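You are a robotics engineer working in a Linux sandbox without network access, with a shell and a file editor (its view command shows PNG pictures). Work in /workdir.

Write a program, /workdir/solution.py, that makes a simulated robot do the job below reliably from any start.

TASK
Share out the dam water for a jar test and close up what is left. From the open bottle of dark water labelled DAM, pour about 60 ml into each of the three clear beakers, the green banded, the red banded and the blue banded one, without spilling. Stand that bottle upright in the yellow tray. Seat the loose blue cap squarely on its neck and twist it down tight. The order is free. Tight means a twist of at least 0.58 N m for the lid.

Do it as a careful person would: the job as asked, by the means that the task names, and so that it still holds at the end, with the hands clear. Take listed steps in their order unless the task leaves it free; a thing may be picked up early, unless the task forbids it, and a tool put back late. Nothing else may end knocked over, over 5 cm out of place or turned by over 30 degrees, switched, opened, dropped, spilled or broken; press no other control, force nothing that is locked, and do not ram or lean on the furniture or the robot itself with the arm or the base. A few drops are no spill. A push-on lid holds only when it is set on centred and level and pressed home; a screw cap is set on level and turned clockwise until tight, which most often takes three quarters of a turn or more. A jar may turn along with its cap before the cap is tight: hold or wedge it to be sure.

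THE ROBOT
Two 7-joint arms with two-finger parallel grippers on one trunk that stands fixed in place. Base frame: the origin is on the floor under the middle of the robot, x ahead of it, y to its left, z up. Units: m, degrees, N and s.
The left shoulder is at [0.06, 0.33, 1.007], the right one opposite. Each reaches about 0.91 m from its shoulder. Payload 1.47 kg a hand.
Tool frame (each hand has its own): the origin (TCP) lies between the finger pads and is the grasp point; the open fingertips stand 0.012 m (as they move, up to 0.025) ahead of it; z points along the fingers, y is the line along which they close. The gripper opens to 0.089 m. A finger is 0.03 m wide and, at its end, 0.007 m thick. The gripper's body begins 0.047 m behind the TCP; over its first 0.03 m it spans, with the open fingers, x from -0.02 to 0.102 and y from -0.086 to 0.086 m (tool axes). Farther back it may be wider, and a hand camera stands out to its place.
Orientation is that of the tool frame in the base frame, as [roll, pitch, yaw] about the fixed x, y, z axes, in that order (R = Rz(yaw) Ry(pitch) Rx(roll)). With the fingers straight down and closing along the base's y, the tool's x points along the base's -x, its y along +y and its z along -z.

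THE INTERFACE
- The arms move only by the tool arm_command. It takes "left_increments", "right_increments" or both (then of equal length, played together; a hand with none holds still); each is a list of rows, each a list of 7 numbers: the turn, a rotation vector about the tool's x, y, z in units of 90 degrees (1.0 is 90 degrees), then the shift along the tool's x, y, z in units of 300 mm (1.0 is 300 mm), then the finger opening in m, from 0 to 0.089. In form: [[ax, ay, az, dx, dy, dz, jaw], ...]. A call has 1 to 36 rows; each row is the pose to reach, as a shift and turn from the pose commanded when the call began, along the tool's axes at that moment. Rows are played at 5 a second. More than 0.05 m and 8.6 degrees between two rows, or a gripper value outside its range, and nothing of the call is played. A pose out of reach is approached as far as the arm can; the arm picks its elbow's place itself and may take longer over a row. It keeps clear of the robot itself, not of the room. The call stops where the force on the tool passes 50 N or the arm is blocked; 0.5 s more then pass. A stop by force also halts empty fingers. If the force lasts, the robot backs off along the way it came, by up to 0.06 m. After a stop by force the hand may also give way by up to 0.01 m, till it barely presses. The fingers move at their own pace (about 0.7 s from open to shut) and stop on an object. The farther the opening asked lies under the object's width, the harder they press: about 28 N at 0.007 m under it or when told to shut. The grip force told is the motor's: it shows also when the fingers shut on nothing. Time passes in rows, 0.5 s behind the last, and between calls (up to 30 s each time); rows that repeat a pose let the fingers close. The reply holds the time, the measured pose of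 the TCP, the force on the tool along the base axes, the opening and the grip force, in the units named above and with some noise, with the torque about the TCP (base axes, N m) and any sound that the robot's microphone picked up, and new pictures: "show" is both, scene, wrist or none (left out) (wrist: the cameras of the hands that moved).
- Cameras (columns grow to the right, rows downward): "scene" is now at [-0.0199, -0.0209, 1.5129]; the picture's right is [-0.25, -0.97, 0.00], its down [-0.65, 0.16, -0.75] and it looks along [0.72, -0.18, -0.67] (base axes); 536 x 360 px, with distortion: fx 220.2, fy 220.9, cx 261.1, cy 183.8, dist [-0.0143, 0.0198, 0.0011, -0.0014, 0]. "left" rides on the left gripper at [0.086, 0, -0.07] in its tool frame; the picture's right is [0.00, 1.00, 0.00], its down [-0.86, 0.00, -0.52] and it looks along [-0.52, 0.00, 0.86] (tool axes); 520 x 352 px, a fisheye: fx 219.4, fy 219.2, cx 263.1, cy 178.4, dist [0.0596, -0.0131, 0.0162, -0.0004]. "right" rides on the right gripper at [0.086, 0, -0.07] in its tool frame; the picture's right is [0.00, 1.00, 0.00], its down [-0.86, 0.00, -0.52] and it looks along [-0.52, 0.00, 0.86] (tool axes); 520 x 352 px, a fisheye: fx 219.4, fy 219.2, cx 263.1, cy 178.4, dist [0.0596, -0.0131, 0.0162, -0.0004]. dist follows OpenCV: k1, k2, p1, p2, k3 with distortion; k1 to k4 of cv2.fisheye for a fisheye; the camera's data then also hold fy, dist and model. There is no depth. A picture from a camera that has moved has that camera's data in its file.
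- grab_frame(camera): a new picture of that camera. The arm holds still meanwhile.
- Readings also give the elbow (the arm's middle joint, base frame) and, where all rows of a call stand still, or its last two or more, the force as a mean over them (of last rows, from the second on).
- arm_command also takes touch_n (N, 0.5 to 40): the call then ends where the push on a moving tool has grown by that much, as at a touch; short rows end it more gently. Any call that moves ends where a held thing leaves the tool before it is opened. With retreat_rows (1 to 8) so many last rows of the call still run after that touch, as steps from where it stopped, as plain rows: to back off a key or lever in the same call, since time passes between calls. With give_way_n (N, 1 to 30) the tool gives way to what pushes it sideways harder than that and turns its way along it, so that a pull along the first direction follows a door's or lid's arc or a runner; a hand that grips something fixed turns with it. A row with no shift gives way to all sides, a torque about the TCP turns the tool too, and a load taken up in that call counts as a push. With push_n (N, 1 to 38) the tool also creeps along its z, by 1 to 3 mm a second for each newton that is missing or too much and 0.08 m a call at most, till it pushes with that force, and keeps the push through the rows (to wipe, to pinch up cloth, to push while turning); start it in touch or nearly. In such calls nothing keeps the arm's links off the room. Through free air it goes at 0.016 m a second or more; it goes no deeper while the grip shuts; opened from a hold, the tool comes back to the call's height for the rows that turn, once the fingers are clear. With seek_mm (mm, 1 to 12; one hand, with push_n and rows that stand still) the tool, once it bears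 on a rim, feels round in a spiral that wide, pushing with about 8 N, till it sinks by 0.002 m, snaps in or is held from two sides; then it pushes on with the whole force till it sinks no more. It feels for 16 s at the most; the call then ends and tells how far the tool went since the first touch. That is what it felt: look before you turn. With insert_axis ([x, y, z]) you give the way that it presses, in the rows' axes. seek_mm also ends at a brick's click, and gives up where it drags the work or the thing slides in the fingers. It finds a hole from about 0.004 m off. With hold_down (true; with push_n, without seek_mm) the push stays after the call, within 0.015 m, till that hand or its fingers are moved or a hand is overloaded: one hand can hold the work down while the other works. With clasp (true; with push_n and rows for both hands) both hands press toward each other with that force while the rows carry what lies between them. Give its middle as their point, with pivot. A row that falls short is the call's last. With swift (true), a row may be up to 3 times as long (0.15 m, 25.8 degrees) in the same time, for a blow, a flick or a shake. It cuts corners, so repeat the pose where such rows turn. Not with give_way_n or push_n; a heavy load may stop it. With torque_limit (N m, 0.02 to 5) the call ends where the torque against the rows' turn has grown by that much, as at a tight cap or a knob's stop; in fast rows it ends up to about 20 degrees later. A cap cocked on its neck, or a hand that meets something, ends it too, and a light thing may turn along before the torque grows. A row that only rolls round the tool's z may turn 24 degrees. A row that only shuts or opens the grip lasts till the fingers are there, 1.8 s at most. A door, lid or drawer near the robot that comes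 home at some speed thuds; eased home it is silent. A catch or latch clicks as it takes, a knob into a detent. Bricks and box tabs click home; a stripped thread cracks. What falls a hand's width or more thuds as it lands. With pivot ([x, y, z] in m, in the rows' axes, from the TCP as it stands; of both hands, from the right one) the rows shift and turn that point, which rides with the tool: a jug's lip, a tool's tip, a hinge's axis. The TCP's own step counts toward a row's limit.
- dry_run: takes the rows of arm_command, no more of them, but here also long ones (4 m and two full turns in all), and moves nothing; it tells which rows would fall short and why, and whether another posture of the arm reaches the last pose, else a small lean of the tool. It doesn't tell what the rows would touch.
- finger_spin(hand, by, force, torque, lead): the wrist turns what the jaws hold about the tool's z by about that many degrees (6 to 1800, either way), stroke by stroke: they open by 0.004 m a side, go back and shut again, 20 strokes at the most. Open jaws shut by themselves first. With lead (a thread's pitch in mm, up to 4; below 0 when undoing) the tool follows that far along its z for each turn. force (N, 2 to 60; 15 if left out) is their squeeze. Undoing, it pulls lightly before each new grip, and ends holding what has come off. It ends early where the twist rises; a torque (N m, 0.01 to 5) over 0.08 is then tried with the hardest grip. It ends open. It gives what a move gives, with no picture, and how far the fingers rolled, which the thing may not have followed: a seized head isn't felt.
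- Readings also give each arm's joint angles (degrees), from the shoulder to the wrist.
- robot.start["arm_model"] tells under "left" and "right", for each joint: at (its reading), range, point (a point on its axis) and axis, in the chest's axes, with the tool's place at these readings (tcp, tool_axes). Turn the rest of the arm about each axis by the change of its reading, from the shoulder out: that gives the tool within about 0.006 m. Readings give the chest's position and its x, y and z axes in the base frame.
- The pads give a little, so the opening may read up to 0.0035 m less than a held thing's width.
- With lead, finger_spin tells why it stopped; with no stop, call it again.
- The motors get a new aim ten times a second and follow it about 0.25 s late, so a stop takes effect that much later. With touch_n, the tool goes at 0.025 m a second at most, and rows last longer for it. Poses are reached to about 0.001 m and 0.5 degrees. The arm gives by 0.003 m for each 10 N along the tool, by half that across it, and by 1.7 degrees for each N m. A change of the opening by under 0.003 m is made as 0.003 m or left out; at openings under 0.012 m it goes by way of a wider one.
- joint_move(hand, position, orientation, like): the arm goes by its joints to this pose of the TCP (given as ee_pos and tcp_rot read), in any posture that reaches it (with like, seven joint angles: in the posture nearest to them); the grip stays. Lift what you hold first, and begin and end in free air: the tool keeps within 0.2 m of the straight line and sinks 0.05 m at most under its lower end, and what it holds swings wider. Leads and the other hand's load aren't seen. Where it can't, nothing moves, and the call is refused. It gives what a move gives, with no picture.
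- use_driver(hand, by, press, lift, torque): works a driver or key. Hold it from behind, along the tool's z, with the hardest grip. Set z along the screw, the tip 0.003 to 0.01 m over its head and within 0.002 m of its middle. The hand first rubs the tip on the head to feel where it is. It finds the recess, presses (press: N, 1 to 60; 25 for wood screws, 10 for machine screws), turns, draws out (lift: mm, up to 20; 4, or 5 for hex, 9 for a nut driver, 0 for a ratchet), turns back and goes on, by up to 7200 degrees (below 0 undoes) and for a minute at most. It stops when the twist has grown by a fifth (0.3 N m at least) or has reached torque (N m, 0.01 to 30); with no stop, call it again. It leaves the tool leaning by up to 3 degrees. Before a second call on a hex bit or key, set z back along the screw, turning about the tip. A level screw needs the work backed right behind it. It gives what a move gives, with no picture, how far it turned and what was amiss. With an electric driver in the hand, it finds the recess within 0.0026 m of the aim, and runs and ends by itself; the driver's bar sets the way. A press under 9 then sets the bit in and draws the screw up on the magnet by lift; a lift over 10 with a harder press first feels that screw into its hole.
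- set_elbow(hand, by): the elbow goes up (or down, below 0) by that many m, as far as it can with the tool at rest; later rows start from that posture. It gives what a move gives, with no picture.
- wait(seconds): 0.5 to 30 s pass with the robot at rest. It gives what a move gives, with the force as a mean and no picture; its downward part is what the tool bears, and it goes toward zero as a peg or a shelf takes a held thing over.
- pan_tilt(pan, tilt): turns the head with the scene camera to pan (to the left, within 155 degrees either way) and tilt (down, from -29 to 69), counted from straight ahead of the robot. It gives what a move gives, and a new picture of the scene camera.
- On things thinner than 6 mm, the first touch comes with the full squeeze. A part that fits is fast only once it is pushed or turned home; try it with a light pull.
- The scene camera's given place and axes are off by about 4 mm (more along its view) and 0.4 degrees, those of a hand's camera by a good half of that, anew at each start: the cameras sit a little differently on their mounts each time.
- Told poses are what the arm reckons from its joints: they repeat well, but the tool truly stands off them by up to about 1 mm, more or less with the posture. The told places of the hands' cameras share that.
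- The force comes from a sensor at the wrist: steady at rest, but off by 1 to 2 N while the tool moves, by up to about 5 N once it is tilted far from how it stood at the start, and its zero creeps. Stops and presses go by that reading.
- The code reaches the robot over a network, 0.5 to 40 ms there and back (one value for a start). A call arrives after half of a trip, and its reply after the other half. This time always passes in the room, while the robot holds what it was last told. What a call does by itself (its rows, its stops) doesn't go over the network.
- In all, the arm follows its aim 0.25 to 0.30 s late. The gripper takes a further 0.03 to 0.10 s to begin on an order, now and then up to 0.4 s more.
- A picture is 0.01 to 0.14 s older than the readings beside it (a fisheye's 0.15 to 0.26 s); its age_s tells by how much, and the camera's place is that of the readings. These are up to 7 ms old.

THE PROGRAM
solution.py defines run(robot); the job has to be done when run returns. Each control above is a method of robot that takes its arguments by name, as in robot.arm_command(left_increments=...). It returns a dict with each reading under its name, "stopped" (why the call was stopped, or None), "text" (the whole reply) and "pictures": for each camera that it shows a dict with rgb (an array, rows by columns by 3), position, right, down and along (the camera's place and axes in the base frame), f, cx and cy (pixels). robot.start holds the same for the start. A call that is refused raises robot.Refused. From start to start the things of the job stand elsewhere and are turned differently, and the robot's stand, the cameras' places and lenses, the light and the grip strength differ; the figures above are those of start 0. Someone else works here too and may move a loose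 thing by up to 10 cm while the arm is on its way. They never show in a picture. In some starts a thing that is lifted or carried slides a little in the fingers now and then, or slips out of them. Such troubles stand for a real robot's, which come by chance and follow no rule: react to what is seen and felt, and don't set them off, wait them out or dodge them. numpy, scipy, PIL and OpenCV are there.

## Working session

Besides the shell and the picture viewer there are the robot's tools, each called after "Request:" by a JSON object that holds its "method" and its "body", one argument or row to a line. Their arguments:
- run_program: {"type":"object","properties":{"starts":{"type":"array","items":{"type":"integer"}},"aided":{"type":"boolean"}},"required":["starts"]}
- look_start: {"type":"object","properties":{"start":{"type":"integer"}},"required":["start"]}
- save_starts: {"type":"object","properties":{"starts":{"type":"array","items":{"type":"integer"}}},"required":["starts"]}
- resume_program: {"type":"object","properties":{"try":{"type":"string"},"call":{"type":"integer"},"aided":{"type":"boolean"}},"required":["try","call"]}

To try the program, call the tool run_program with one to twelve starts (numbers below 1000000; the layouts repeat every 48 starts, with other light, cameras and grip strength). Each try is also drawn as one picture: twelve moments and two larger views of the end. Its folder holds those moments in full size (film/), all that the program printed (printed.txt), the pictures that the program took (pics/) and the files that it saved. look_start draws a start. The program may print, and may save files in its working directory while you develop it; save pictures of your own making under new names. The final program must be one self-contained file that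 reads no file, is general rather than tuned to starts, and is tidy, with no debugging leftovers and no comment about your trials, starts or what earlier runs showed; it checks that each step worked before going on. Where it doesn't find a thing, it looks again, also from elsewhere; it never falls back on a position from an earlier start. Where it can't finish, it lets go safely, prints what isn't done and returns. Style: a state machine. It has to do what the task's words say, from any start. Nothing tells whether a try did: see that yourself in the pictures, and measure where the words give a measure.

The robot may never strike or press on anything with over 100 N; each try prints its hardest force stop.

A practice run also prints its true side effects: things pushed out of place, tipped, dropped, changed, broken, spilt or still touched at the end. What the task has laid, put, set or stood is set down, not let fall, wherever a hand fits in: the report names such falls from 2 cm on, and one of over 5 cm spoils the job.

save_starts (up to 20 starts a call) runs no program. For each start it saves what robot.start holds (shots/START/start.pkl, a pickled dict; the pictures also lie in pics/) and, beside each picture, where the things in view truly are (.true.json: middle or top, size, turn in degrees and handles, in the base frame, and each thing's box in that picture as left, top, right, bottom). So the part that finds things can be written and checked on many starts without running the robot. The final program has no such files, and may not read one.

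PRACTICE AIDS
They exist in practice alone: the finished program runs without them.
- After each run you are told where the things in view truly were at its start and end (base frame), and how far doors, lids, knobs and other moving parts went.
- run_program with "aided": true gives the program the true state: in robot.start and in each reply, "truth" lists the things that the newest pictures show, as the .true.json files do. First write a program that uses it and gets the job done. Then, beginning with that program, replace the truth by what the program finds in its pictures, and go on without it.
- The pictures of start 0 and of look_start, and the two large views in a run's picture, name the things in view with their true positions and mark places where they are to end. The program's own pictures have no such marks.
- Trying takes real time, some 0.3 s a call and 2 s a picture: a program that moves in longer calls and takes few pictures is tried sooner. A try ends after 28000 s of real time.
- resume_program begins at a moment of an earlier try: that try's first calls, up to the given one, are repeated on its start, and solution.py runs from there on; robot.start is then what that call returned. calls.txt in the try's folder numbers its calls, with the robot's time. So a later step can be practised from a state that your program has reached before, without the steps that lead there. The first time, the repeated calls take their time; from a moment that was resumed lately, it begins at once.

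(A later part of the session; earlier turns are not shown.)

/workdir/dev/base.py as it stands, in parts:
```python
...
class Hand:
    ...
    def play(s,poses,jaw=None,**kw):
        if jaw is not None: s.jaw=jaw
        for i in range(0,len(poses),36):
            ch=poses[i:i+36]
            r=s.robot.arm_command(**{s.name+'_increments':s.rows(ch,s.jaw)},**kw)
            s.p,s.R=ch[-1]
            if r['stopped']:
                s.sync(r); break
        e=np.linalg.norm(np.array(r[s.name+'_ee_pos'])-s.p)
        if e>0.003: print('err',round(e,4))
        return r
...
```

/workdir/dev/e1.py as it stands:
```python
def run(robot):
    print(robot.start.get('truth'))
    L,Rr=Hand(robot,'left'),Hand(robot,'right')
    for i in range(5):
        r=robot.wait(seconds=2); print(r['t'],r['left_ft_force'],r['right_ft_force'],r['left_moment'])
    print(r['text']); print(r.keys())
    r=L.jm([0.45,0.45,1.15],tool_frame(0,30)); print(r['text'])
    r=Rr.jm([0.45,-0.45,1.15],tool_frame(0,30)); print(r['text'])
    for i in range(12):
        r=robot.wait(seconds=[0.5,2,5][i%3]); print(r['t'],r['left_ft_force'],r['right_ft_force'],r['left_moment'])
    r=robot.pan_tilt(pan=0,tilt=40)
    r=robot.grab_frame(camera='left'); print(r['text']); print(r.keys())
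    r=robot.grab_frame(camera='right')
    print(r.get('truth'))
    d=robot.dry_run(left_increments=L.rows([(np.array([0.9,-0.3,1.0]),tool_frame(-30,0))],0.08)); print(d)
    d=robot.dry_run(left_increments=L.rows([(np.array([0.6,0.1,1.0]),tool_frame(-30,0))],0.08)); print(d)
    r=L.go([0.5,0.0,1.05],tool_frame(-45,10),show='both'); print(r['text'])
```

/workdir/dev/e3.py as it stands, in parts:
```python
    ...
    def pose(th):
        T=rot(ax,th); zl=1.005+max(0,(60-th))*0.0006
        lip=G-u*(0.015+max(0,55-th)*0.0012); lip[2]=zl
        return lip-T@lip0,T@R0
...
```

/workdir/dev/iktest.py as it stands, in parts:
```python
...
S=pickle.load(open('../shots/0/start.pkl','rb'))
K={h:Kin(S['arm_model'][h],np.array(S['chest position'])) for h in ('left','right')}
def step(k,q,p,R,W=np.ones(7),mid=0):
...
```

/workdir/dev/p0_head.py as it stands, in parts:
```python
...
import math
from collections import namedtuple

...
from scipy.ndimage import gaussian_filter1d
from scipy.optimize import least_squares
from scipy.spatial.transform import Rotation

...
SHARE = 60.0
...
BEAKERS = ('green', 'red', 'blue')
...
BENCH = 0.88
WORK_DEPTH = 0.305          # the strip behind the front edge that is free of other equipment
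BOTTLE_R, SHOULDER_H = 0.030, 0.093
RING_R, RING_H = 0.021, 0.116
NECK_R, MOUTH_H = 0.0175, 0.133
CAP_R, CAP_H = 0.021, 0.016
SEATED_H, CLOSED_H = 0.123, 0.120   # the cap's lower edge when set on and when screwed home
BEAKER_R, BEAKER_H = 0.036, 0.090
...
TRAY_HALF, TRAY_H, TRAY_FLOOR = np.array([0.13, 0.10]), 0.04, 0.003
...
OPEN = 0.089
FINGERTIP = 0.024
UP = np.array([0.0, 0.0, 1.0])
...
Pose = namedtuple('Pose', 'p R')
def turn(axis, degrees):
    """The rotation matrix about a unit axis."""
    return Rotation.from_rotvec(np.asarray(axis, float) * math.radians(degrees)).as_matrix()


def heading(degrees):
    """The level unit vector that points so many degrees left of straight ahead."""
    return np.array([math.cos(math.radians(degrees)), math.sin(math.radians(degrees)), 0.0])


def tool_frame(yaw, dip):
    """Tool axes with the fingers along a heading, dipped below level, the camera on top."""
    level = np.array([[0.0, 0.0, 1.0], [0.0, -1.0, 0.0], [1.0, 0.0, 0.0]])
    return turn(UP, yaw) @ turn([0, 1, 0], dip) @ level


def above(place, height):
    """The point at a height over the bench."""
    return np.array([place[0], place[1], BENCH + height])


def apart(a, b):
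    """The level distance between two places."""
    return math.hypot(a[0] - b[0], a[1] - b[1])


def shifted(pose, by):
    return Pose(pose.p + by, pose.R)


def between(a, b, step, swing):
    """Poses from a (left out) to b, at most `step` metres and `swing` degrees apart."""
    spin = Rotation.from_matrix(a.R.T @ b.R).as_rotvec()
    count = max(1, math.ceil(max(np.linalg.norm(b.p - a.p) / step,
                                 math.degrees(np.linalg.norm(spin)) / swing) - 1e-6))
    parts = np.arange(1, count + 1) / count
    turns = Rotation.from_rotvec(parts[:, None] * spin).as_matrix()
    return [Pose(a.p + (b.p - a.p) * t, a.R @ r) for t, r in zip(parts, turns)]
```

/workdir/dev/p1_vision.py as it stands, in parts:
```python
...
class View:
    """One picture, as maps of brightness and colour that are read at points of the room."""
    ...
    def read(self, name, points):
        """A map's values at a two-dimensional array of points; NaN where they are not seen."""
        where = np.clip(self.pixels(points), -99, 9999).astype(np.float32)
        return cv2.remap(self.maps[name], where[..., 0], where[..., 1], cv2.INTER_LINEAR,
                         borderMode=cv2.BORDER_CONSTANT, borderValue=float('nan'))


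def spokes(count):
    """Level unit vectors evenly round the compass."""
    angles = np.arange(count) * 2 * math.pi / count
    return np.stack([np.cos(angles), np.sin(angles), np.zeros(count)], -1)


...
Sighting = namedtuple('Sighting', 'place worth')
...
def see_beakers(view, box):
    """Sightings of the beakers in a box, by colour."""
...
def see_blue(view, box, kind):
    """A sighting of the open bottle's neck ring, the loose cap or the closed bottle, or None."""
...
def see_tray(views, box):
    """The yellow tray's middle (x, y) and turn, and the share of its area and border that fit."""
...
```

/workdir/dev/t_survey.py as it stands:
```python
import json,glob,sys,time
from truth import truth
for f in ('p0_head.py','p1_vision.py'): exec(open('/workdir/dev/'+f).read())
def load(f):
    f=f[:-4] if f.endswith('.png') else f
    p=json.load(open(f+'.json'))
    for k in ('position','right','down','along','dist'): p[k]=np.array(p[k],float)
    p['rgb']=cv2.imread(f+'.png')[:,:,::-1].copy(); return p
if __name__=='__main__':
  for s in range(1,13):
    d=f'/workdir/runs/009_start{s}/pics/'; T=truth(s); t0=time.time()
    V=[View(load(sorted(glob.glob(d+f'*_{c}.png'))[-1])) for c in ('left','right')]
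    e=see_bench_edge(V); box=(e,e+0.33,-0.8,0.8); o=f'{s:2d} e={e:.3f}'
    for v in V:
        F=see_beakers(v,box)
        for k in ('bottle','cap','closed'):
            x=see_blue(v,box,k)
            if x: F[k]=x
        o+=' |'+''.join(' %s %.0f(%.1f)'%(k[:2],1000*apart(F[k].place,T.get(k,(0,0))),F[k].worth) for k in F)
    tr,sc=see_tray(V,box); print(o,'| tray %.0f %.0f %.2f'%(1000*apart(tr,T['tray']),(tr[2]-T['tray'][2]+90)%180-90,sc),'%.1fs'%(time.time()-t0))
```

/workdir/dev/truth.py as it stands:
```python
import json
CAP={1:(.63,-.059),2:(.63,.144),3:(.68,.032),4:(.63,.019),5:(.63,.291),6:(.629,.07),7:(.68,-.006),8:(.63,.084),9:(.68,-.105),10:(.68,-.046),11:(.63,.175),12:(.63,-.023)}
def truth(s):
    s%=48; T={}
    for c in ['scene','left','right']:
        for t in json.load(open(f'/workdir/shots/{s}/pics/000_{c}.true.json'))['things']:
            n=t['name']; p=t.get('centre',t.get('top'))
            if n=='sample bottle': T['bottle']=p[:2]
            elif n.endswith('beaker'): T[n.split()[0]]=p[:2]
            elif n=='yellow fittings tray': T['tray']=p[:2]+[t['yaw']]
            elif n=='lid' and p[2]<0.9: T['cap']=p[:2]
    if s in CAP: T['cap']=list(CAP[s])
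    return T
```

View /tmp/m.png

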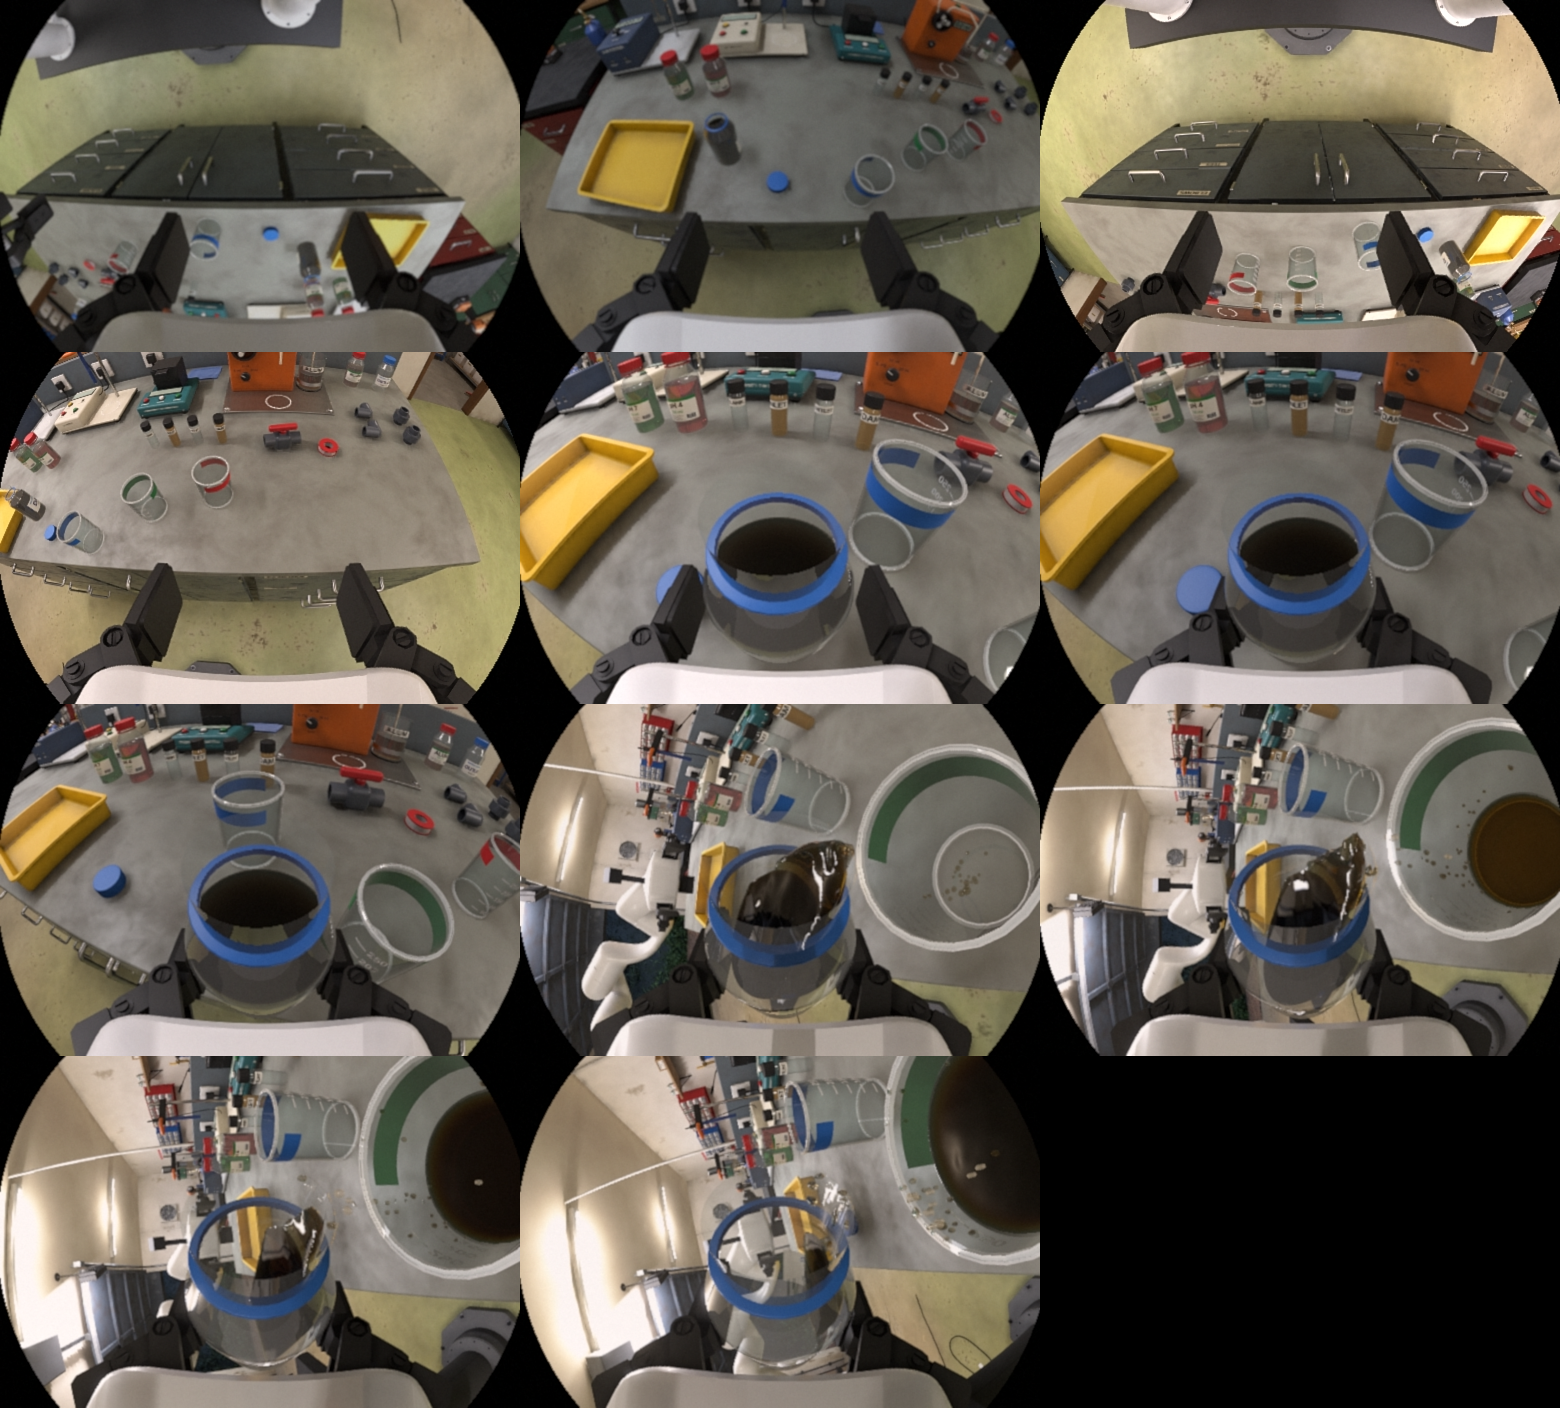

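```bash
cd /workdir/dev; cat > p2_model.py <<'EOF'


# --------------------------------------------------------------------------- foreseeing

HOME = np.radians([10, -48, -2, 147, -19, 27, 21])   # an easy posture, the hand over the bench's edge
ELBOW_RANGE = np.radians([30, 170])


class ArmModel:
    """One arm's kinematics, worked out for many postures at once."""

    def __init__(self, model, chest):
        self.at = np.radians(model['at'])
        self.low, self.high = np.radians(model['range']).T
        self.low[3], self.high[3] = ELBOW_RANGE
        self.points = np.array(model['point']) @ chest.R.T + chest.p
        self.axes = np.array(model['axis']) @ chest.R.T
        self.axes /= np.linalg.norm(self.axes, axis=1, keepdims=True)
        self.tool = carried(Pose(np.array(model['tcp']), np.array(model['tool_axes']).T), chest)

    def links(self, postures):
        """The tool's poses, a point on each joint's axis, and those axes."""
        spin, shift = np.tile(np.eye(3), (len(postures), 1, 1)), np.zeros((len(postures), 3))
        points, axes = [], []
        for point, axis, angles in zip(self.points, self.axes, (postures - self.at).T):
            points.append(spin @ point + shift)
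            axes.append(spin @ axis)
            spin = spin @ Rotation.from_rotvec(np.outer(angles, axis)).as_matrix()
            shift = points[-1] - spin @ point
        return Pose(spin @ self.tool.p + shift, spin @ self.tool.R), np.stack(points, 1), np.stack(axes, 1)

    def follow(self, postures, goals, rounds=3):
        """The postures that bring the tool to nearby goals with the least motion, and the miss."""
        for _ in range(rounds):
            tool, points, axes = self.links(postures)
            error = np.c_[goals.p - tool.p, 0.3 * np.cross(tool.R, goals.R, axis=1).sum(2) / 2]
            effect = np.concatenate([np.cross(axes, tool.p[:, None] - points), 0.3 * axes], 2)
            square = effect.transpose(0, 2, 1) @ effect + 1e-5 * np.eye(6)
            step = (effect @ np.linalg.solve(square, error[..., None]))[..., 0]
            step /= np.maximum(1, np.abs(step).max(1, keepdims=True) / 0.3)
            postures = np.clip(postures + step, self.low, self.high)
        return postures, np.linalg.norm(error, axis=1)

    def postures_for(self, goals):
        """Easy postures for goals anywhere in reach, grown from the home posture."""
        postures = np.tile(HOME, (len(goals.p), 1))
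        home = self.links(postures)[0]
        spin = Rotation.from_matrix(home.R.transpose(0, 2, 1) @ goals.R).as_rotvec()
        for part in np.linspace(0.1, 1, 10):
            on_way = Pose(home.p + part * (goals.p - home.p),
                          home.R @ Rotation.from_rotvec(part * spin).as_matrix())
            postures = self.follow(postures, on_way, rounds=2)[0]
        return self.follow(postures, goals)[0]

    def balls(self, postures, on_tool):
        """Balls (x, y, z, radius) that cover the given ones of the tool frame, wrist and forearm."""
        tool, points, axes = self.links(postures)
        wrist, elbow = points[:, 4], points[:, 3]
        back = axes[:, 4] * np.sign(((elbow - wrist) * axes[:, 4]).sum(1, keepdims=True))
        arm = [(wrist + points[:, 6]) / 2, wrist, *(wrist + back * k for k in (0.06, 0.12, 0.18, 0.24)), elbow]
        centres = np.concatenate([on_tool[:, :3] @ tool.R.transpose(0, 2, 1) + tool.p[:, None],
                                  np.stack(arm, 1)], 1)
        radii = np.r_[on_tool[:, 3], 0.038, 0.040, 0.046, 0.050, 0.054, 0.058, 0.070]
        return np.concatenate([centres, np.broadcast_to(radii[:, None], (*centres.shape[:2], 1))], 2)


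def fingertip_balls(jaw):
    return np.array([(x, side * (jaw / 2 + 0.005), z, 0.008)
                     for x in (-0.009, 0.009) for side in (-1, 1) for z in (-0.002, 0.015)])


def hand_balls(jaw):
    """Balls that cover the finger linkages, the gripper's body, the flange and the camera."""
    knuckle = 0.042 + 0.33 * jaw
    linkage = ((jaw / 2 + 0.006, -0.022), (knuckle - 0.008, -0.040), (knuckle, -0.058), (knuckle - 0.018, -0.075))
    return np.array([(0, side * y, z, 0.015) for side in (-1, 1) for y, z in linkage]
                    + [(0, y, -0.071, 0.025) for y in (-0.028, 0, 0.028)]
                    + [(0, y, -0.110, 0.032) for y in (-0.014, 0.014)]
                    + [(0, 0, z, 0.039) for z in (-0.15, -0.185, -0.22, -0.255)]
                    + [(0.092, 0, -0.080, 0.018), (0.060, 0, -0.100, 0.016)])


LOAD_BALLS = {'cap': np.array([(0, 0, CAP_H / 2, 0.023)]),
              'bottle': np.array([(0, 0, h, BOTTLE_R + 0.001) for h in (0.031, 0.055, 0.080)]
                                 + [(0, 0, RING_H + 0.003, 0.023)]
                                 + [(x, y, 0.008, 0.009) for x, y, _ in spokes(8) * 0.023])}


def load_balls(load, grip):
    """Balls in the tool frame that cover a thing held with a grip."""
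    if load is None:
        return np.zeros((0, 4))
    balls = LOAD_BALLS[load]
    return np.c_[(balls[:, :3] - grip.p) @ grip.R, balls[:, 3]]


def corner_distance(a, b):
    """The distance from a solid that a point lies beyond by a and b in two square directions."""
    return np.hypot(np.maximum(a, 0), np.maximum(b, 0)) + np.minimum(np.maximum(a, b), 0)


class Room:
    """Where the bench and the things on it were last seen."""

    DRUMS = {'bottle': ((BOTTLE_R, SHOULDER_H + 0.007), (CAP_R, CLOSED_H + CAP_H)), 'cap': ((CAP_R, CAP_H),),
             **{colour: ((BEAKER_R, BEAKER_H),) for colour in BEAKERS}}

    def __init__(self):
        self.edge = None
        self.places = {}
        self.worths = {}
        self.changes = 0

    def note(self, name, seen):
        """Take a sighting in, unless a better one has shown the thing at the same place."""
        moved = name in self.places and apart(seen.place, self.places[name]) > (0.035 if name == 'tray' else 0.02)
        if moved:
            self.changes += 1
        if moved or name not in self.places or seen.worth > 0.7 * self.worths[name]:
            self.places[name], self.worths[name] = np.array(seen.place), seen.worth

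    def beyond_tray(self, points):
        """How far points lie outside the tray's walls; below zero within them."""
        x, y, yaw = self.places['tray']
        beyond = np.abs((np.asarray(points)[..., :2] - (x, y)) @ turn(UP, yaw)[:2, :2]) - TRAY_HALF
        return corner_distance(beyond[..., 0], beyond[..., 1])

    def gaps(self, balls):
        """Each ball's gap to each obstacle, by the obstacle's name."""
        x, y, z, radius = np.moveaxis(balls, -1, 0)
        height, back = z - BENCH, self.edge + WORK_DEPTH
        gaps = {'bench': corner_distance(self.edge - 0.01 - x, height),
                'equipment': np.minimum(corner_distance(back - x, height - 0.14),
                                        corner_distance(back + 0.09 - x, height - 0.45))}
        for name, place in self.places.items():
            if name == 'tray':
                gaps[name] = corner_distance(np.abs(self.beyond_tray(balls) + 0.004) - 0.008, height - TRAY_H)
            else:
                level = np.hypot(x - place[0], y - place[1])
                gaps[name] = np.min([corner_distance(level - r, height - h) for r, h in self.DRUMS[name]], 0)
        return {name: gap - radius for name, gap in gaps.items()}


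# One way of doing a step: the tool's poses, a bonus for a favoured way, and what the step needs to know
Way = namedtuple('Way', 'route bonus detail')
Plan = namedtuple('Plan', 'worth route detail posture')
LEAST_GAP = 0.005


def stacked(poses):
    return Pose(np.array([pose.p for pose in poses]), np.array([pose.R for pose in poses]))


def foresee(room, hand, ways, start, jaw, load=None, grip=None, touches=(), other=None):
    """Play ways through on the arm's model; plans for those that are clear and in reach, best first.

    The arm starts from 'here', or by a 'swing' of its joints to a way's first pose, or is
    only imagined 'there'.  The fingertips and the load may come up to the things in `touches`.
    """
    ways, model = list(ways), hand.model
    if not ways:
        return []
    paths = [path([hand.pose, *way.route] if start == 'here' else way.route, 0.03, 10) for way in ways]
    near = np.r_[fingertip_balls(jaw), load_balls(load, grip)]
    on_tool = np.r_[near, hand_balls(jaw)]
    others = other.balls() if other else np.zeros((0, 4))
    least = {}

    def mind_gaps(which, postures):
        balls = model.balls(postures, on_tool)
        gaps = {name: gap[:, len(near) if name in ('bench', *touches) else 0:]
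                for name, gap in room.gaps(balls).items()}
        centres = balls[..., :3].reshape(-1, 3)
        close = others[((others[:, :3] > centres.min(0) - 0.16) & (others[:, :3] < centres.max(0) + 0.16)).all(1)]
        if len(close):
            gaps['arm'] = (cdist(centres, close[:, :3]) - close[:, 3]).min(1).reshape(len(balls), -1) - balls[..., 3]
        for name, gap in gaps.items():
            so_far = least.setdefault(name, np.ones(len(ways)))
            so_far[which] = np.minimum(so_far[which], gap.min(1))

    alive = np.arange(len(ways))
    if start == 'here':
        first = np.tile(hand.posture, (len(ways), 1))
    else:
        first = model.postures_for(stacked([poses[0] for poses in paths]))
    if start == 'swing':
        for part in np.linspace(0.1, 0.9, 9):
            mind_gaps(alive, hand.posture + part * (first - hand.posture))
    postures, lengths = first.copy(), np.array([len(poses) for poses in paths])
    sound, margin, travel = np.ones(len(ways), bool), np.ones(len(ways)), np.zeros(len(ways))
    for k in range(1 if start == 'here' else 0, lengths.max()):
        alive = np.flatnonzero(sound & (lengths > k))
        if not len(alive):
            break
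        after, miss = model.follow(postures[alive], stacked([paths[i][k] for i in alive]), rounds=4)
        step = np.abs(after - postures[alive]).max(1)
        postures[alive] = after
        travel[alive] += step + 4 * np.maximum(step - 0.25, 0)
        margin[alive] = np.minimum(margin[alive], np.minimum(after - model.low, model.high - after).min(1))
        mind_gaps(alive, after)
        sound[alive] = (miss < 0.002) & (step < 0.6)
        sound &= np.min(list(least.values()), 0) > LEAST_GAP
    crowding = sum(np.maximum(1 - gap / 0.045, 0) ** 2 for gap in least.values())
    worth = np.array([way.bonus for way in ways]) - 2 * crowding - np.maximum(1 - margin / 0.4, 0) ** 2 - 0.08 * travel
    plans = [Plan(worth[i], ways[i].route, ways[i].detail, first[i]) for i in np.flatnonzero(sound)]
    return sorted(plans, key=lambda plan: -plan.worth)
EOF
python3 - <<'EOF'
s=open('/workdir/dev/p0_head.py').read()
s=s.replace("from collections import namedtuple","from collections import Counter, namedtuple")
s=s.replace("from scipy.optimize import least_squares\n","from scipy.spatial.distance import cdist\n")
s=s.replace('''def between(a, b, step, swing):''','''def carried(pose, frame):
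    """A pose that is given in a frame, in the axes that the frame itself is given in."""
    return Pose(frame.p + frame.R @ pose.p, frame.R @ pose.R)


def standing(place, height, yaw):
    """The frame of an upright thing whose foot is at a height over the bench."""
    return Pose(above(place, height), turn(UP, yaw))


def between(a, b, step, swing):''')
s+='''

def path(route, step, swing):
    """A route's poses with as many between them as the steps need."""
    return [route[0]] + [pose for a, b in zip(route, route[1:]) for pose in between(a, b, step, swing)]
'''
open('/workdir/dev/p0_head.py','w').write(s)
EOF
grep -n "finger_spin" -A8 ../runs/008_start0/printed.txt | head -5; sed -n 1,200p ../runs/008_start0/printed.txt | cut -c1-330 | sed -n 1,90p
```

```text
[39, -54, -16, 170, 31, -22, -41]
[-3, 40, 50, 56, -30, 95, -54]
STOP stopped in row 9 (right hand): the force on the tool changed by as much as was asked; the commanded pose now lies on the row's line, as far along as the tool got
t: 9.9
right_ee_pos: [0.6301, -0.0881, 0.9011]
right_tcp_rot: [179.9, 0.0, 90.0]
right_ft_force: [-0.1, 0.0, 0.5]
right_moment: [-0.04, 0.04, 0.01]
right_width: 0.062
right_finger_force: 0.2
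right_joint angles: [-11.1, 42.2, 48.8, 82.0, -32.5, 70.4, -48.7]
right joints allow a turn about the tool's z of: [240.0, -140.0]
stopped in row 9 (right hand): the force on the tool changed by as much as was asked; the commanded pose now lies on the row's line, as far along as the tool got
t: 12.5
right_ee_pos: [0.6302, -0.0879, 0.9044]
right_tcp_rot: [179.9, 0.0, 90.0]
right_ft_force: [-0.3, 0.3, 2.6]
right_mean force: [-0.47, 0.2, 2.18]
right_moment: [-0.05, 0.05, 0.01]
right_width: 0.0415
right_finger_force: 27.6
right_joint angles: [-11.1, 42.0, 48.9, 81.7, -32.3, 70.8, -48.9]
right joints allow a turn about the tool's z of: [240.0, -140.0]
[73, 41, -29, 127, 14, -65, 14]
[64, 58, -28, 97, 13, -52, 17] 0.0583 [0.4, -0.7, 0.8]
[-11, 29, 40, 68, -18, 89, 5]
STOP stopped in row 10 (right hand): the force on the tool changed by as much as was asked; the commanded pose now lies on the row's line, as far along as the tool got
t: 30.1
right_ee_pos: [0.6279, -0.1719, 1.0264]
right_tcp_rot: [-180.0, -0.1, 20.2]
right_ft_force: [1.2, -0.1, 0.1]
right_moment: [-0.06, -0.08, 0.0]
right_width: 0.0412
right_finger_force: 27.8
right_joint angles: [-13.2, 27.5, 39.7, 76.6, -17.3, 81.8, 5.6]
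right joints allow a turn about the tool's z of: [180.0, -200.0]
stopped in row 10 (right hand): the force on the tool changed by as much as was asked; the commanded pose now lies on the row's line, as far along as the tool got cap bottom at 0.12329999999999985
t: 32.0
right_ee_pos: [0.6284, -0.1717, 1.0264]
right_tcp_rot: [-180.0, -0.2, 20.2]
right_ft_force: [0.9, -0.1, 8.4]
right_mean force: [-0.32, 0.15, 7.17]
right_moment: [0.18, 0.45, 0.04]
right_width: 0.0412
right_finger_force: 27.9
right_joint angles: [-13.1, 27.5, 39.7, 76.7, -17.3, 81.6, 5.5]
right joints allow a turn about the tool's z of: [180.0, -200.0]
t: 58.1
right_ee_pos: [0.6278, -0.171, 1.0243]
right_tcp_rot: [180.0, -0.6, -3.9]
right_ft_force: [0.0, 0.1, 0.1]
right_mean force: [0.2, 0.11, 0.05]
right_moment: [-0.02, 0.01, 0.0]
right_width: 0.0611
right_finger_force: 0.1
right_joint angles: [-2.1, 23.9, 23.6, 78.1, -9.7, 79.4, 25.3]
fingers rolled: 240.0
strokes: 4
stopped: the twist at the wrist rose to the torque asked for
t: 60.5
right_ee_pos: [0.6278, -0.171, 1.0244]
right_tcp_rot: [180.0, -0.6, -3.9]
right_ft_force: [0.0, -0.2, 0.2]
right_mean force: [-0.08, -0.12, 0.16]
right_moment: [0.0, 0.01, 0.0]
right_width: 0.0415
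right_finger_force: 28.3
right_joint angles: [-2.1, 23.9, 23.6, 78.1, -9.7, 79.4, 25.4]
right joints allow a turn about the tool's z of: [160.0, -220.0]
[-0.04, 0.02, 0.25] [-0.06, 0.07, -0.27] [180.0, -0.5, -4.5]
[0.0, -0.02, 0.51] [-0.06, 0.09, -0.48] [179.9, -0.5, -5.1]
[-0.01, 0.02, 0.78] [-0.07, 0.11, -0.71] [179.9, -0.5, -5.7]
[0.01, 0.01, 0.96] [-0.1, 0.06, -0.88] [179.8, -0.5, -6.3]
[0.14, 0.06, 0.64] [-0.11, -0.02, -0.62] [179.9, -0.5, -7.7]
[0.08, 0.06, 0.88] [-0.13, -0.04, -0.84] [180.0, -0.4, -8.3]
```

```bash
cd /workdir/dev; cat > p3_ways.py <<'EOF'


# --------------------------------------------------------------------------- ways of doing the steps

def side_grip(dip, height):
    """The tool's pose in the frame of a bottle that it holds by the body."""
    return Pose(np.array([-0.003, 0.0, height]), tool_frame(0, dip))


def top_grip(lean):
    """The tool's pose in the frame of a cap that it holds from above with its fingertips."""
    frame = tool_frame(0, 90 - lean)
    return Pose(UP * (0.010 + 0.015 * math.sin(math.radians(lean))) - frame[:, 2] * 0.016, frame)


# Grips with their bonuses.  The low, level one keeps the camera out of the other hand's way.
CARRY_GRIPS = ((side_grip(22, 0.062), 0.0), (side_grip(14, 0.062), -0.5), (side_grip(28, 0.066), -0.7))
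STEADY_GRIPS = ((side_grip(5, 0.048), 0.0),)
CAP_GRIPS = ((top_grip(0), 0.0), (top_grip(15), -1.5), (top_grip(30), -2.0))
CAP_JAW = 0.062
CARRY_H = 0.105         # at this height a load passes over the beakers
FREE_H = 0.21           # and at this one a hand may swing
LOOK_DISTANCE = 0.085
PEEK_TILT = 30

# The water that stays in the bottle at a tilt
TILTS = (40, 47.5, 53.5, 59.5, 62.5, 65.5, 68.5, 71.5, 74.5, 77.5, 80.5, 83.5, 86.5, 89.5, 92.5, 95.5, 100)
KEPT = (284, 277, 268, 254, 246, 235, 221, 204, 181, 156, 130, 104, 79, 56, 35, 17, 0)

Grasp = namedtuple('Grasp', 'place grip')
Spout = namedtuple('Spout', 'beaker yaw towards lift')


def kept_at(tilt):
    return float(np.interp(tilt, TILTS, KEPT))


def tilt_keeping(water):
    return float(np.interp(water, KEPT[::-1], TILTS[::-1]))


def way_in(at, yaw, back, up):
    """The high pose and the near one by which a hand comes to a pose, or leaves it."""
    near = shifted(at, UP * up - heading(yaw) * back)
    return Pose(above(near.p, FREE_H) - heading(yaw) * 0.03, at.R), near


def ways_to_grasp(hand, place, grips, lift):
    """Routes (high, near, at, lifted) that bring the open fingers round the standing bottle."""
    for (grip, bonus), swerve, slope in itertools.product(grips, range(-60, 61, 15), ((0.07, 0.03), (0.04, 0.09))):
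        yaw = hand.bearing(place) + swerve
        at = carried(grip, standing(place, 0.0, yaw))
        yield Way([*way_in(at, yaw, *slope), at, shifted(at, UP * lift)], bonus - 2 * slope[1], Grasp(place, grip))


def ways_to_set(hand, grip, place, floor=0.0, bonus=0.0):
    """Routes (over, at, near, high) that set a load down and leave it."""
    for swerve, slope in itertools.product(range(-60, 61, 15), ((0.07, 0.03), (0.04, 0.09))):
        yaw = hand.bearing(place) + swerve
        at = carried(grip, standing(place, floor, yaw))
        route = [shifted(at, UP * (CARRY_H - floor)), at, *way_in(at, yaw, *slope)[::-1]]
        yield Way(route, bonus - 2 * slope[1], Grasp(place, grip))


def ways_from_above(hand, place, top, height, grips):
    """Routes (high, two looks a quarter turn apart, near, at) to a cap's foot at a height.

    Both looks aim the tool's axis at the middle of the circle that is seen at the height `top`.
    """
    bearing = hand.bearing(place)
    for (grip, bonus), swerve, lean, quarter in itertools.product(grips, range(-90, 91, 30), (0, 12), (-90, 90)):
        at = carried(grip, standing(place, height, bearing + swerve))
        frame = turn(heading(bearing - 90), lean) @ at.R
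        second = Pose(above(place, top) - frame[:, 2] * LOOK_DISTANCE, frame)
        first = Pose(second.p, frame @ turn(UP, quarter))
        high = Pose(above(first.p, FREE_H) - heading(bearing) * 0.05, first.R)
        yield Way([high, first, second, shifted(at, UP * 0.025), at], bonus - lean / 40, Grasp(place, grip))


def ways_to_wait(hand, grip, place):
    """Routes that lift the cap and hold it on the hand's own side of the bottle."""
    clear = Pose(above(hand.pose.p, 0.17) - heading(hand.bearing(hand.pose.p)) * 0.05, hand.pose.R)
    for aside, yaw in itertools.product((0.18, 0.24), range(-60, 61, 30)):
        waiting = carried(grip, standing((place[0] - 0.02, place[1] + hand.side * aside), FREE_H - 0.025, yaw))
        yield Way([shifted(hand.pose, UP * 0.02), clear, waiting], hand.side * yaw / 300, None)


def tipped(grip, place, spout, tilt, high=False):
    """The tool's pose with the bottle tilted and its lip over the middle of the beaker at a place.

    The lip is as low as the beaker's rim lets it be; or else high, and drawn back from the beaker.
    """
    sine, cosine = math.sin(math.radians(tilt)), math.cos(math.radians(tilt))
    below = MOUTH_H - np.array([MOUTH_H, RING_H, SHOULDER_H, 0.0])
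    wider = np.array([NECK_R, RING_R, BOTTLE_R, BOTTLE_R]) - NECK_R
    behind, drop = below * sine - wider * cosine, below * cosine + wider * sine
    towards = heading(spout.towards)
    if high:
        lip = above(place, CARRY_H + drop[-1]) - towards * 0.04
    else:
        lip = above(place, BEAKER_H + 0.009 + spout.lift + max(np.interp(BEAKER_R + 0.006, behind, drop), 0.008))
    tip = turn(np.cross(UP, towards), tilt)
    return carried(grip, Pose(lip - tip @ (towards * NECK_R + UP * MOUTH_H), tip @ turn(UP, spout.yaw)))


def ways_to_pour(hand, grip, beaker, place, last):
    """Routes (upright, peek, then ever steeper) that tip the bottle over a beaker up to a last tilt."""
    bonuses = {45: -0.2, 60: 0.0, 75: -0.4, 90: -1.2}
    for swerve, side, aside, lift in itertools.product(range(-60, 61, 15), (-1, 1), bonuses, (0.0, 0.02)):
        yaw = hand.bearing(place) + swerve
        spout = Spout(beaker, yaw, yaw + side * aside, lift)
        route = [tipped(grip, place, spout, tilt, high=True) for tilt in (0, PEEK_TILT)]
        route += [tipped(grip, place, spout, tilt) for tilt in np.linspace(TILTS[0], last, 7)]
        yield Way(route, bonuses[aside] - 40 * lift, spout)
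EOF
cat > p4_hand.py <<'EOF'


# --------------------------------------------------------------------------- moving

class Stuck(Exception):
    """A step can't be done as things stand."""


class Hand:
    """One arm of the robot: its readings, what it holds, and its moves to poses of the base frame."""

    WIDTHS = {'bottle': 2 * BOTTLE_R, 'cap': 2 * CAP_R}

    def __init__(self, robot, name):
        start = robot.start
        chest = Pose(np.array(start['chest position']), np.array(start['chest axes']).T)
        self.robot, self.name, self.side = robot, name, 1 if name == 'left' else -1
        self.model = ArmModel(start['arm_model'][name], chest)
        self.jaw, self.load, self.grip = OPEN, None, None
        self.note(start)

    def note(self, reply):
        """Take this arm's readings from a reply."""
        angles = reply[f'{self.name}_tcp_rot']
        self.pose = Pose(np.array(reply[f'{self.name}_ee_pos']),
                         Rotation.from_euler('xyz', angles, degrees=True).as_matrix())
        self.posture = np.radians(reply[f'{self.name}_joint angles'])
        self.width = reply[f'{self.name}_width']
        if self.load and not self.holds(self.load):
            lost, self.load = self.load, None
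            raise Stuck(f'the {lost} has left the {self.name} hand')
        return reply

    def holds(self, thing):
        return -0.005 < self.width - self.WIDTHS[thing] < 0.003

    def bearing(self, place):
        """The heading from the shoulder to a place."""
        shoulder = self.model.points[0]
        return math.degrees(math.atan2(place[1] - shoulder[1], place[0] - shoulder[0]))

    def load_frame(self):
        """The pose of the held thing."""
        axes = self.pose.R @ self.grip.R.T
        return Pose(self.pose.p - axes @ self.grip.p, axes)

    def balls(self, with_load=True):
        on_tool = np.r_[fingertip_balls(self.width), hand_balls(self.width),
                        load_balls(self.load if with_load else None, self.grip)]
        balls = self.model.balls(self.posture[None], on_tool)[0]
        balls[:len(on_tool), :3] = on_tool[:, :3] @ self.pose.R.T + self.pose.p
        return balls

    def rows(self, poses):
        here = self.pose
        rows = [np.r_[Rotation.from_matrix(here.R.T @ pose.R).as_rotvec() / (math.pi / 2),
                      (pose.p - here.p) @ here.R / 0.3, self.jaw].tolist() for pose in poses]
        return {f'{self.name}_increments': rows}

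    def play(self, poses, **options):
        return self.note(self.robot.arm_command(**self.rows(poses), **options))

    def reaches(self, route):
        return 'every row is in reach' in self.robot.dry_run(**self.rows(route))['text']

    def move(self, *route, step=0.03, swing=7.0, rest=1):
        """Go through free air along straight lines."""
        poses = path([self.pose, *route], step, swing)[1:] + [route[-1]] * rest
        for first in range(0, len(poses), 36):
            stopped = self.play(poses[first:first + 36])['stopped']
            if stopped:
                raise Stuck(f'the {self.name} hand was stopped: {stopped}')
        if np.linalg.norm(self.pose.p - route[-1].p) > 0.008:
            raise Stuck(f'the {self.name} hand fell short')

    def swing(self, pose, posture=None):
        """Go by the joints from one free pose to another."""
        if posture is None:
            posture = self.model.postures_for(stacked([pose]))[0]
        if np.abs(posture - self.posture).max() > 0.03:
            angles = Rotation.from_matrix(pose.R).as_euler('xyz', degrees=True)
            self.note(self.robot.joint_move(hand=self.name, position=pose.p.tolist(), orientation=angles.tolist(),
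                                            like=np.degrees(posture).tolist()))

    def lower(self, by):
        """Go down gently until something bears the tool; whether anything did."""
        poses = between(self.pose, shifted(self.pose, -UP * by), 0.0015, 1)
        return bool(self.play(poses, touch_n=4)['stopped'])

    def set_jaw(self, jaw):
        self.jaw = jaw
        self.play([self.pose] * 3)

    def close_on(self, thing, grip):
        self.set_jaw(self.WIDTHS[thing] - 0.015)
        if not self.holds(thing):
            raise Stuck(f'the {self.name} hand has not got the {thing}')
        self.load, self.grip = thing, grip

    def let_go(self, jaw=OPEN):
        self.load = None
        self.set_jaw(jaw)

    def weight(self, seconds=1.5):
        """The downward force on the tool at rest."""
        return -self.note(self.robot.wait(seconds=seconds))[f'{self.name}_mean force'][2]

    def picture(self):
        return self.robot.grab_frame(camera=self.name)['pictures'][self.name]
EOF
cat > p5_job.py <<'EOF'


# --------------------------------------------------------------------------- the job

VIEWPOINTS = (((0.47, 0.28, 1.18), 35), ((0.53, 0.16, 1.20), 45), ((0.53, 0.50, 1.20), 45))
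PARKED = ((0.38, 0.58, 1.20), 35)
EMPTY_WEIGHT = 0.25
TWIST = 0.75
VISITS = {'survey': 6, 'recover': 6, 'take_bottle': 14, 'pour': 14}


def mirrored(hand, spot):
    """A pose that is given for the left hand as place and dip, for either hand."""
    (x, y, z), dip = spot
    return Pose(np.array([x, hand.side * y, z]), tool_frame(0, dip))


def best_at_places(plans):
    """The best worth among the plans for each place."""
    return {tuple(plan.detail.place): plan.worth for plan in reversed(plans)}


def true_centre(looks, height):
    """A circle's place from two looks (tool pose, eye, place as seen) with the tool rolled between.

    The camera sits a little off its told place.  That error turns with the tool; the circle doesn't.
    """
    design, seen = [], []
    for pose, eye, place in looks:
        sight = above(place, height) - eye
        onto_level = np.eye(3) - np.outer(sight, UP) / sight[2]
        design.append(np.c_[np.eye(2), (onto_level @ pose.R)[:2, :2]])
        seen.append(place)
    fit = np.linalg.solve(np.concatenate(design), np.concatenate(seen))
    return fit[:2], float(np.linalg.norm(fit[2:]))


class Job:
    """The state machine: each state is a method that does one step and names the next state."""

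    def __init__(self, robot):
        self.robot = robot
        self.hands = [Hand(robot, 'right'), Hand(robot, 'left')]
        self.room = Room()
        self.shares = dict.fromkeys(BEAKERS, 0.0)
        self.water = None
        self.cap = 'loose'
        self.carrier = self.capper = None

    def run(self):
        state, visits = 'survey', Counter()
        while state != 'finish':
            visits[state] += 1
            if visits[state] > VISITS.get(state, 5):
                if state == 'recover':
                    break
                visits['recover'] = VISITS['recover'] - 1
                self.attempt('recover')
                break
            state = self.attempt(state)
        self.report()

    def attempt(self, state):
        print(state)
        try:
            return getattr(self, state)()
        except (Stuck, self.robot.Refused) as trouble:
            print(f'  {trouble}')
            return 'recover'

    def report(self):
        missing = [f'the {beaker} beaker has {self.shares[beaker]:.0f} ml' for beaker in self.unfilled()]
        missing += [] if self.cap == 'tight' else ['the cap is not tight']
        missing += [] if self.in_tray() else ['the bottle is not in the tray']
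        print('Not done: ' + '; '.join(missing) if missing else 'Done.')

    # ----- what is known

    def unfilled(self):
        return [beaker for beaker in BEAKERS if self.shares[beaker] < SHARE - 8]

    def in_tray(self):
        places = self.room.places
        return 'bottle' in places and 'tray' in places and self.room.beyond_tray(places['bottle']) < -0.04

    def other(self, hand):
        return self.hands[1 - self.hands.index(hand)]

    def next_step(self):
        """The state that goes on with the job while both hands are empty."""
        if self.unfilled():
            return 'take_bottle'
        if self.cap == 'tight':
            return 'withdraw' if self.in_tray() else 'take_bottle'
        stations = self.capping_stations([self.room.places['bottle']])
        if not stations:
            return 'take_bottle'
        self.capper = max(stations.values(), key=lambda station: station[0])[1]
        return 'take_cap' if self.cap == 'loose' else 'steady_bottle'

    # ----- looking

    def view(self, hand):
        return View(hand.picture(), np.r_[hand.balls(), self.other(hand).balls()])

    def take_in(self, view):
        """Note the things that stand in a view; their sightings by name."""
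        room, held = self.room, [hand.load for hand in self.hands]
        box = (room.edge, room.edge + WORK_DEPTH, -0.8, 0.8)
        seen = see_beakers(view, box)
        if 'bottle' not in held or 'bottle' in room.places:
            seen['bottle'] = see_blue(view, box, 'bottle' if self.cap == 'loose' else 'closed')
        if 'cap' not in held and self.cap == 'loose':
            seen['cap'] = see_blue(view, box, 'cap')
        tray, fit = see_tray([view], box)
        seen['tray'] = Sighting(tray, fit) if fit > 0.62 else None
        seen = {name: sighted for name, sighted in seen.items() if sighted}
        for name, sighted in seen.items():
            room.note(name, sighted)
        return seen

    def look(self, hand):
        return self.take_in(self.view(hand))

    def still_there(self, hand, name, place, within):
        """Look; whether a thing is seen within a distance of its place and nothing has been moved."""
        changes = self.room.changes
        seen = self.look(hand).get(name)
        if seen is None:
            raise Stuck(f'the {name} is not in sight')
        self.room.places[name] = seen.place
        return self.room.changes == changes and apart(seen.place, place) < within

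    # ----- planning

    def imagine(self, hand, ways, jaw, **load):
        return foresee(self.room, hand, ways, 'there', jaw, **load)

    def plan(self, hand, ways, start, jaw, touches):
        """The best way from where the hand is, or None."""
        plans = foresee(self.room, hand, ways, start, jaw, hand.load, hand.grip, touches, self.other(hand))
        return next((plan for plan in plans[:6] if start == 'swing' or hand.reaches(plan.route)), None)

    def plan_approach(self, hand, ways, jaw, touches):
        """Swing a parked hand near a thing and look at it; then the best of its ways from there."""
        if hand.load is None and hand.pose.p[2] > BENCH + FREE_H - 0.01:
            plan = self.plan(hand, ways(), 'swing', jaw, touches)
            if plan:
                hand.swing(plan.route[0], plan.posture)
                self.look(hand)
        plan = self.plan(hand, ways(), 'here', jaw, touches)
        if plan is None:
            raise Stuck(f'the {hand.name} hand has no clear way to the {touches[0]}')
        if hand.load is None and hand.jaw != jaw:
            hand.set_jaw(jaw)
        return plan

    def free_spots(self):
        """Places on the front of the bench with room round them."""
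        room = self.room
        others = [place for name, place in room.places.items() if name != 'tray']
        spots = itertools.product(room.edge + np.array([0.045, 0.075, 0.11, 0.15]), np.arange(-0.40, 0.45, 0.035))
        return [spot for spot in spots
                if room.beyond_tray(spot) > 0.055 and all(apart(spot, place) > 0.095 for place in others)]

    def grasp_worths(self, hand, spots, grips, lift):
        ways = (way for spot in spots for way in ways_to_grasp(hand, spot, grips, lift))
        return best_at_places(self.imagine(hand, ways, OPEN, touches=('bottle',)))

    def capping_stations(self, spots):
        """The spots where one hand can cap the bottle while the other steadies it: (worth, capper)."""
        stations = {}
        for capper in self.hands:
            fetch = 0.0
            if self.cap == 'loose':
                ways = ways_from_above(capper, self.room.places['cap'], CAP_H, 0.0, CAP_GRIPS)
                fetch = max((plan.worth for plan in self.imagine(capper, ways, CAP_JAW, touches=('cap',))), default=None)
            if fetch is None:
                continue
            near = [spot for spot in spots if apart(spot, capper.model.points[0]) < 0.68]
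            ways = (way for spot in near
                    for way in ways_from_above(capper, spot, CLOSED_H + CAP_H, CLOSED_H, CAP_GRIPS[:1]))
            caps = best_at_places(self.imagine(capper, ways, CAP_JAW, touches=('bottle',)))
            for spot, hold in self.grasp_worths(self.other(capper), caps, STEADY_GRIPS, 0.0).items():
                worth = fetch + caps[spot] + hold
                if spot not in stations or worth > stations[spot][0]:
                    stations[spot] = (worth, capper)
        return stations

    def pouring_ways(self, hand, grip, beaker):
        water = KEPT[0] if self.water is None else self.water
        last = tilt_keeping(water + self.shares[beaker] - SHARE - 35)
        return ways_to_pour(hand, grip, beaker, self.room.places[beaker], last)

    def tray_ways(self, hand, grip):
        x, y, yaw = self.room.places['tray']
        for offset in itertools.product((0.0, -0.035, 0.035), (0.0, -0.02, 0.02)):
            place = (x, y) + turn(UP, yaw)[:2, :2] @ offset
            yield from ways_to_set(hand, grip, place, TRAY_FLOOR, -15 * math.hypot(*offset))

    def fitness(self, hand):
        """How good a hand is for the bottle: whether it can take it, what it can do with it, how well."""
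        grasps = self.grasp_worths(hand, [self.room.places['bottle']], CARRY_GRIPS, CARRY_H)
        if not grasps:
            return False, 0, 0.0
        load = {'load': 'bottle', 'grip': CARRY_GRIPS[0][0]}
        errands = [self.imagine(hand, self.pouring_ways(hand, load['grip'], beaker), 2 * BOTTLE_R,
                                touches=(beaker,), **load) for beaker in self.unfilled()]
        if self.cap == 'tight':
            errands.append(self.imagine(hand, self.tray_ways(hand, load['grip']), OPEN, touches=('bottle',), **load))
        worths = [plans[0].worth for plans in errands if plans]
        return True, len(worths), sum(worths) + max(grasps.values())

    # ----- parts of steps

    def park(self, hand):
        hand.swing(mirrored(hand, PARKED))

    def grasp_bottle(self, hand, grips, lift):
        """Bring the open fingers round the bottle, looking on the way; the plan, or None if it has moved."""
        places = self.room.places
        plan = self.plan_approach(hand, lambda: ways_to_grasp(hand, places['bottle'], grips, lift), OPEN, ('bottle',))
        high, near, at, _ = plan.route
        hand.move(high, near)
        if self.still_there(hand, 'bottle', plan.detail.place, 0.012):
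            aimed = places['bottle']
            hand.move(shifted(at, np.r_[aimed - plan.detail.place, 0]), step=0.015)
            if self.still_there(hand, 'bottle', aimed, 0.008):
                return plan
        hand.move(near, high)
        return None

    def come_over(self, hand, name, top, height, grips):
        """Centre the hand over a round thing by two looks; (pose to go down to, grip), or None."""
        places = self.room.places
        plan = self.plan_approach(hand, lambda: ways_from_above(hand, places[name], top, height, grips),
                                  CAP_JAW, (name,))
        high, first, second, near, at = plan.route

        def aimed(pose):
            return shifted(pose, np.r_[places[name] - plan.detail.place, 0])

        looks = []
        for route in ((high, first), (second,)):
            hand.move(*map(aimed, route), rest=2)
            if not self.still_there(hand, name, places[name], 0.012):
                hand.move(high)
                return None
            looks.append((hand.pose, hand.pose.p + hand.pose.R @ CAMERA, places[name]))
        places[name], error = true_centre(looks, top)
        if error > 0.008:
            hand.move(high)
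            return None
        hand.move(aimed(near), step=0.02, rest=2)
        return aimed(at), plan.detail.grip

    def put_down(self, hand, plan):
        """Carry the load to a plan's place, lower it until it stands, let go and leave."""
        over, at, near, high = plan.route
        load = hand.load
        hand.move(over, shifted(at, UP * 0.010), step=0.02)
        if not hand.lower(0.022):
            hand.move(over)
            raise Stuck(f'nothing bears the {load}')
        hand.let_go()
        self.room.note(load, Sighting(plan.detail.place, 0.0))
        hand.move(near, high)
        self.look(hand)

    # ----- the states

    def survey(self):
        """Find everything anew with both hands' cameras, from more viewpoints if need be."""
        room = self.room = Room()
        wanted = {'bottle', 'tray', *BEAKERS} | ({'cap'} if self.cap == 'loose' else set())
        for viewpoint in VIEWPOINTS:
            for hand in self.hands:
                hand.swing(mirrored(hand, viewpoint))
            views = [self.view(hand) for hand in self.hands]
            room.edge = room.edge or see_bench_edge(views)
            for view in views:
                self.take_in(view)
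            tray, fit = see_tray(views, (room.edge, room.edge + WORK_DEPTH, -0.8, 0.8))
            if fit > 0.55:
                room.note('tray', Sighting(tray, fit))
            if wanted <= set(room.places):
                return self.next_step()
        raise Stuck('not found: ' + ', '.join(sorted(wanted - set(room.places))))

    def take_bottle(self):
        """Pick the bottle up with the hand that can do most with it."""
        hand = self.carrier = max(self.hands, key=self.fitness)
        self.park(self.other(hand))
        plan = self.grasp_bottle(hand, CARRY_GRIPS, CARRY_H)
        if plan is None:
            return 'take_bottle'
        empty = hand.weight()
        hand.close_on('bottle', plan.detail.grip)
        del self.room.places['bottle']
        hand.move(shifted(hand.pose, UP * CARRY_H), step=0.015)
        if self.water is None:
            self.water = (hand.weight() - empty - EMPTY_WEIGHT) / 0.00981
            print(f'  the bottle holds about {self.water:.0f} ml')
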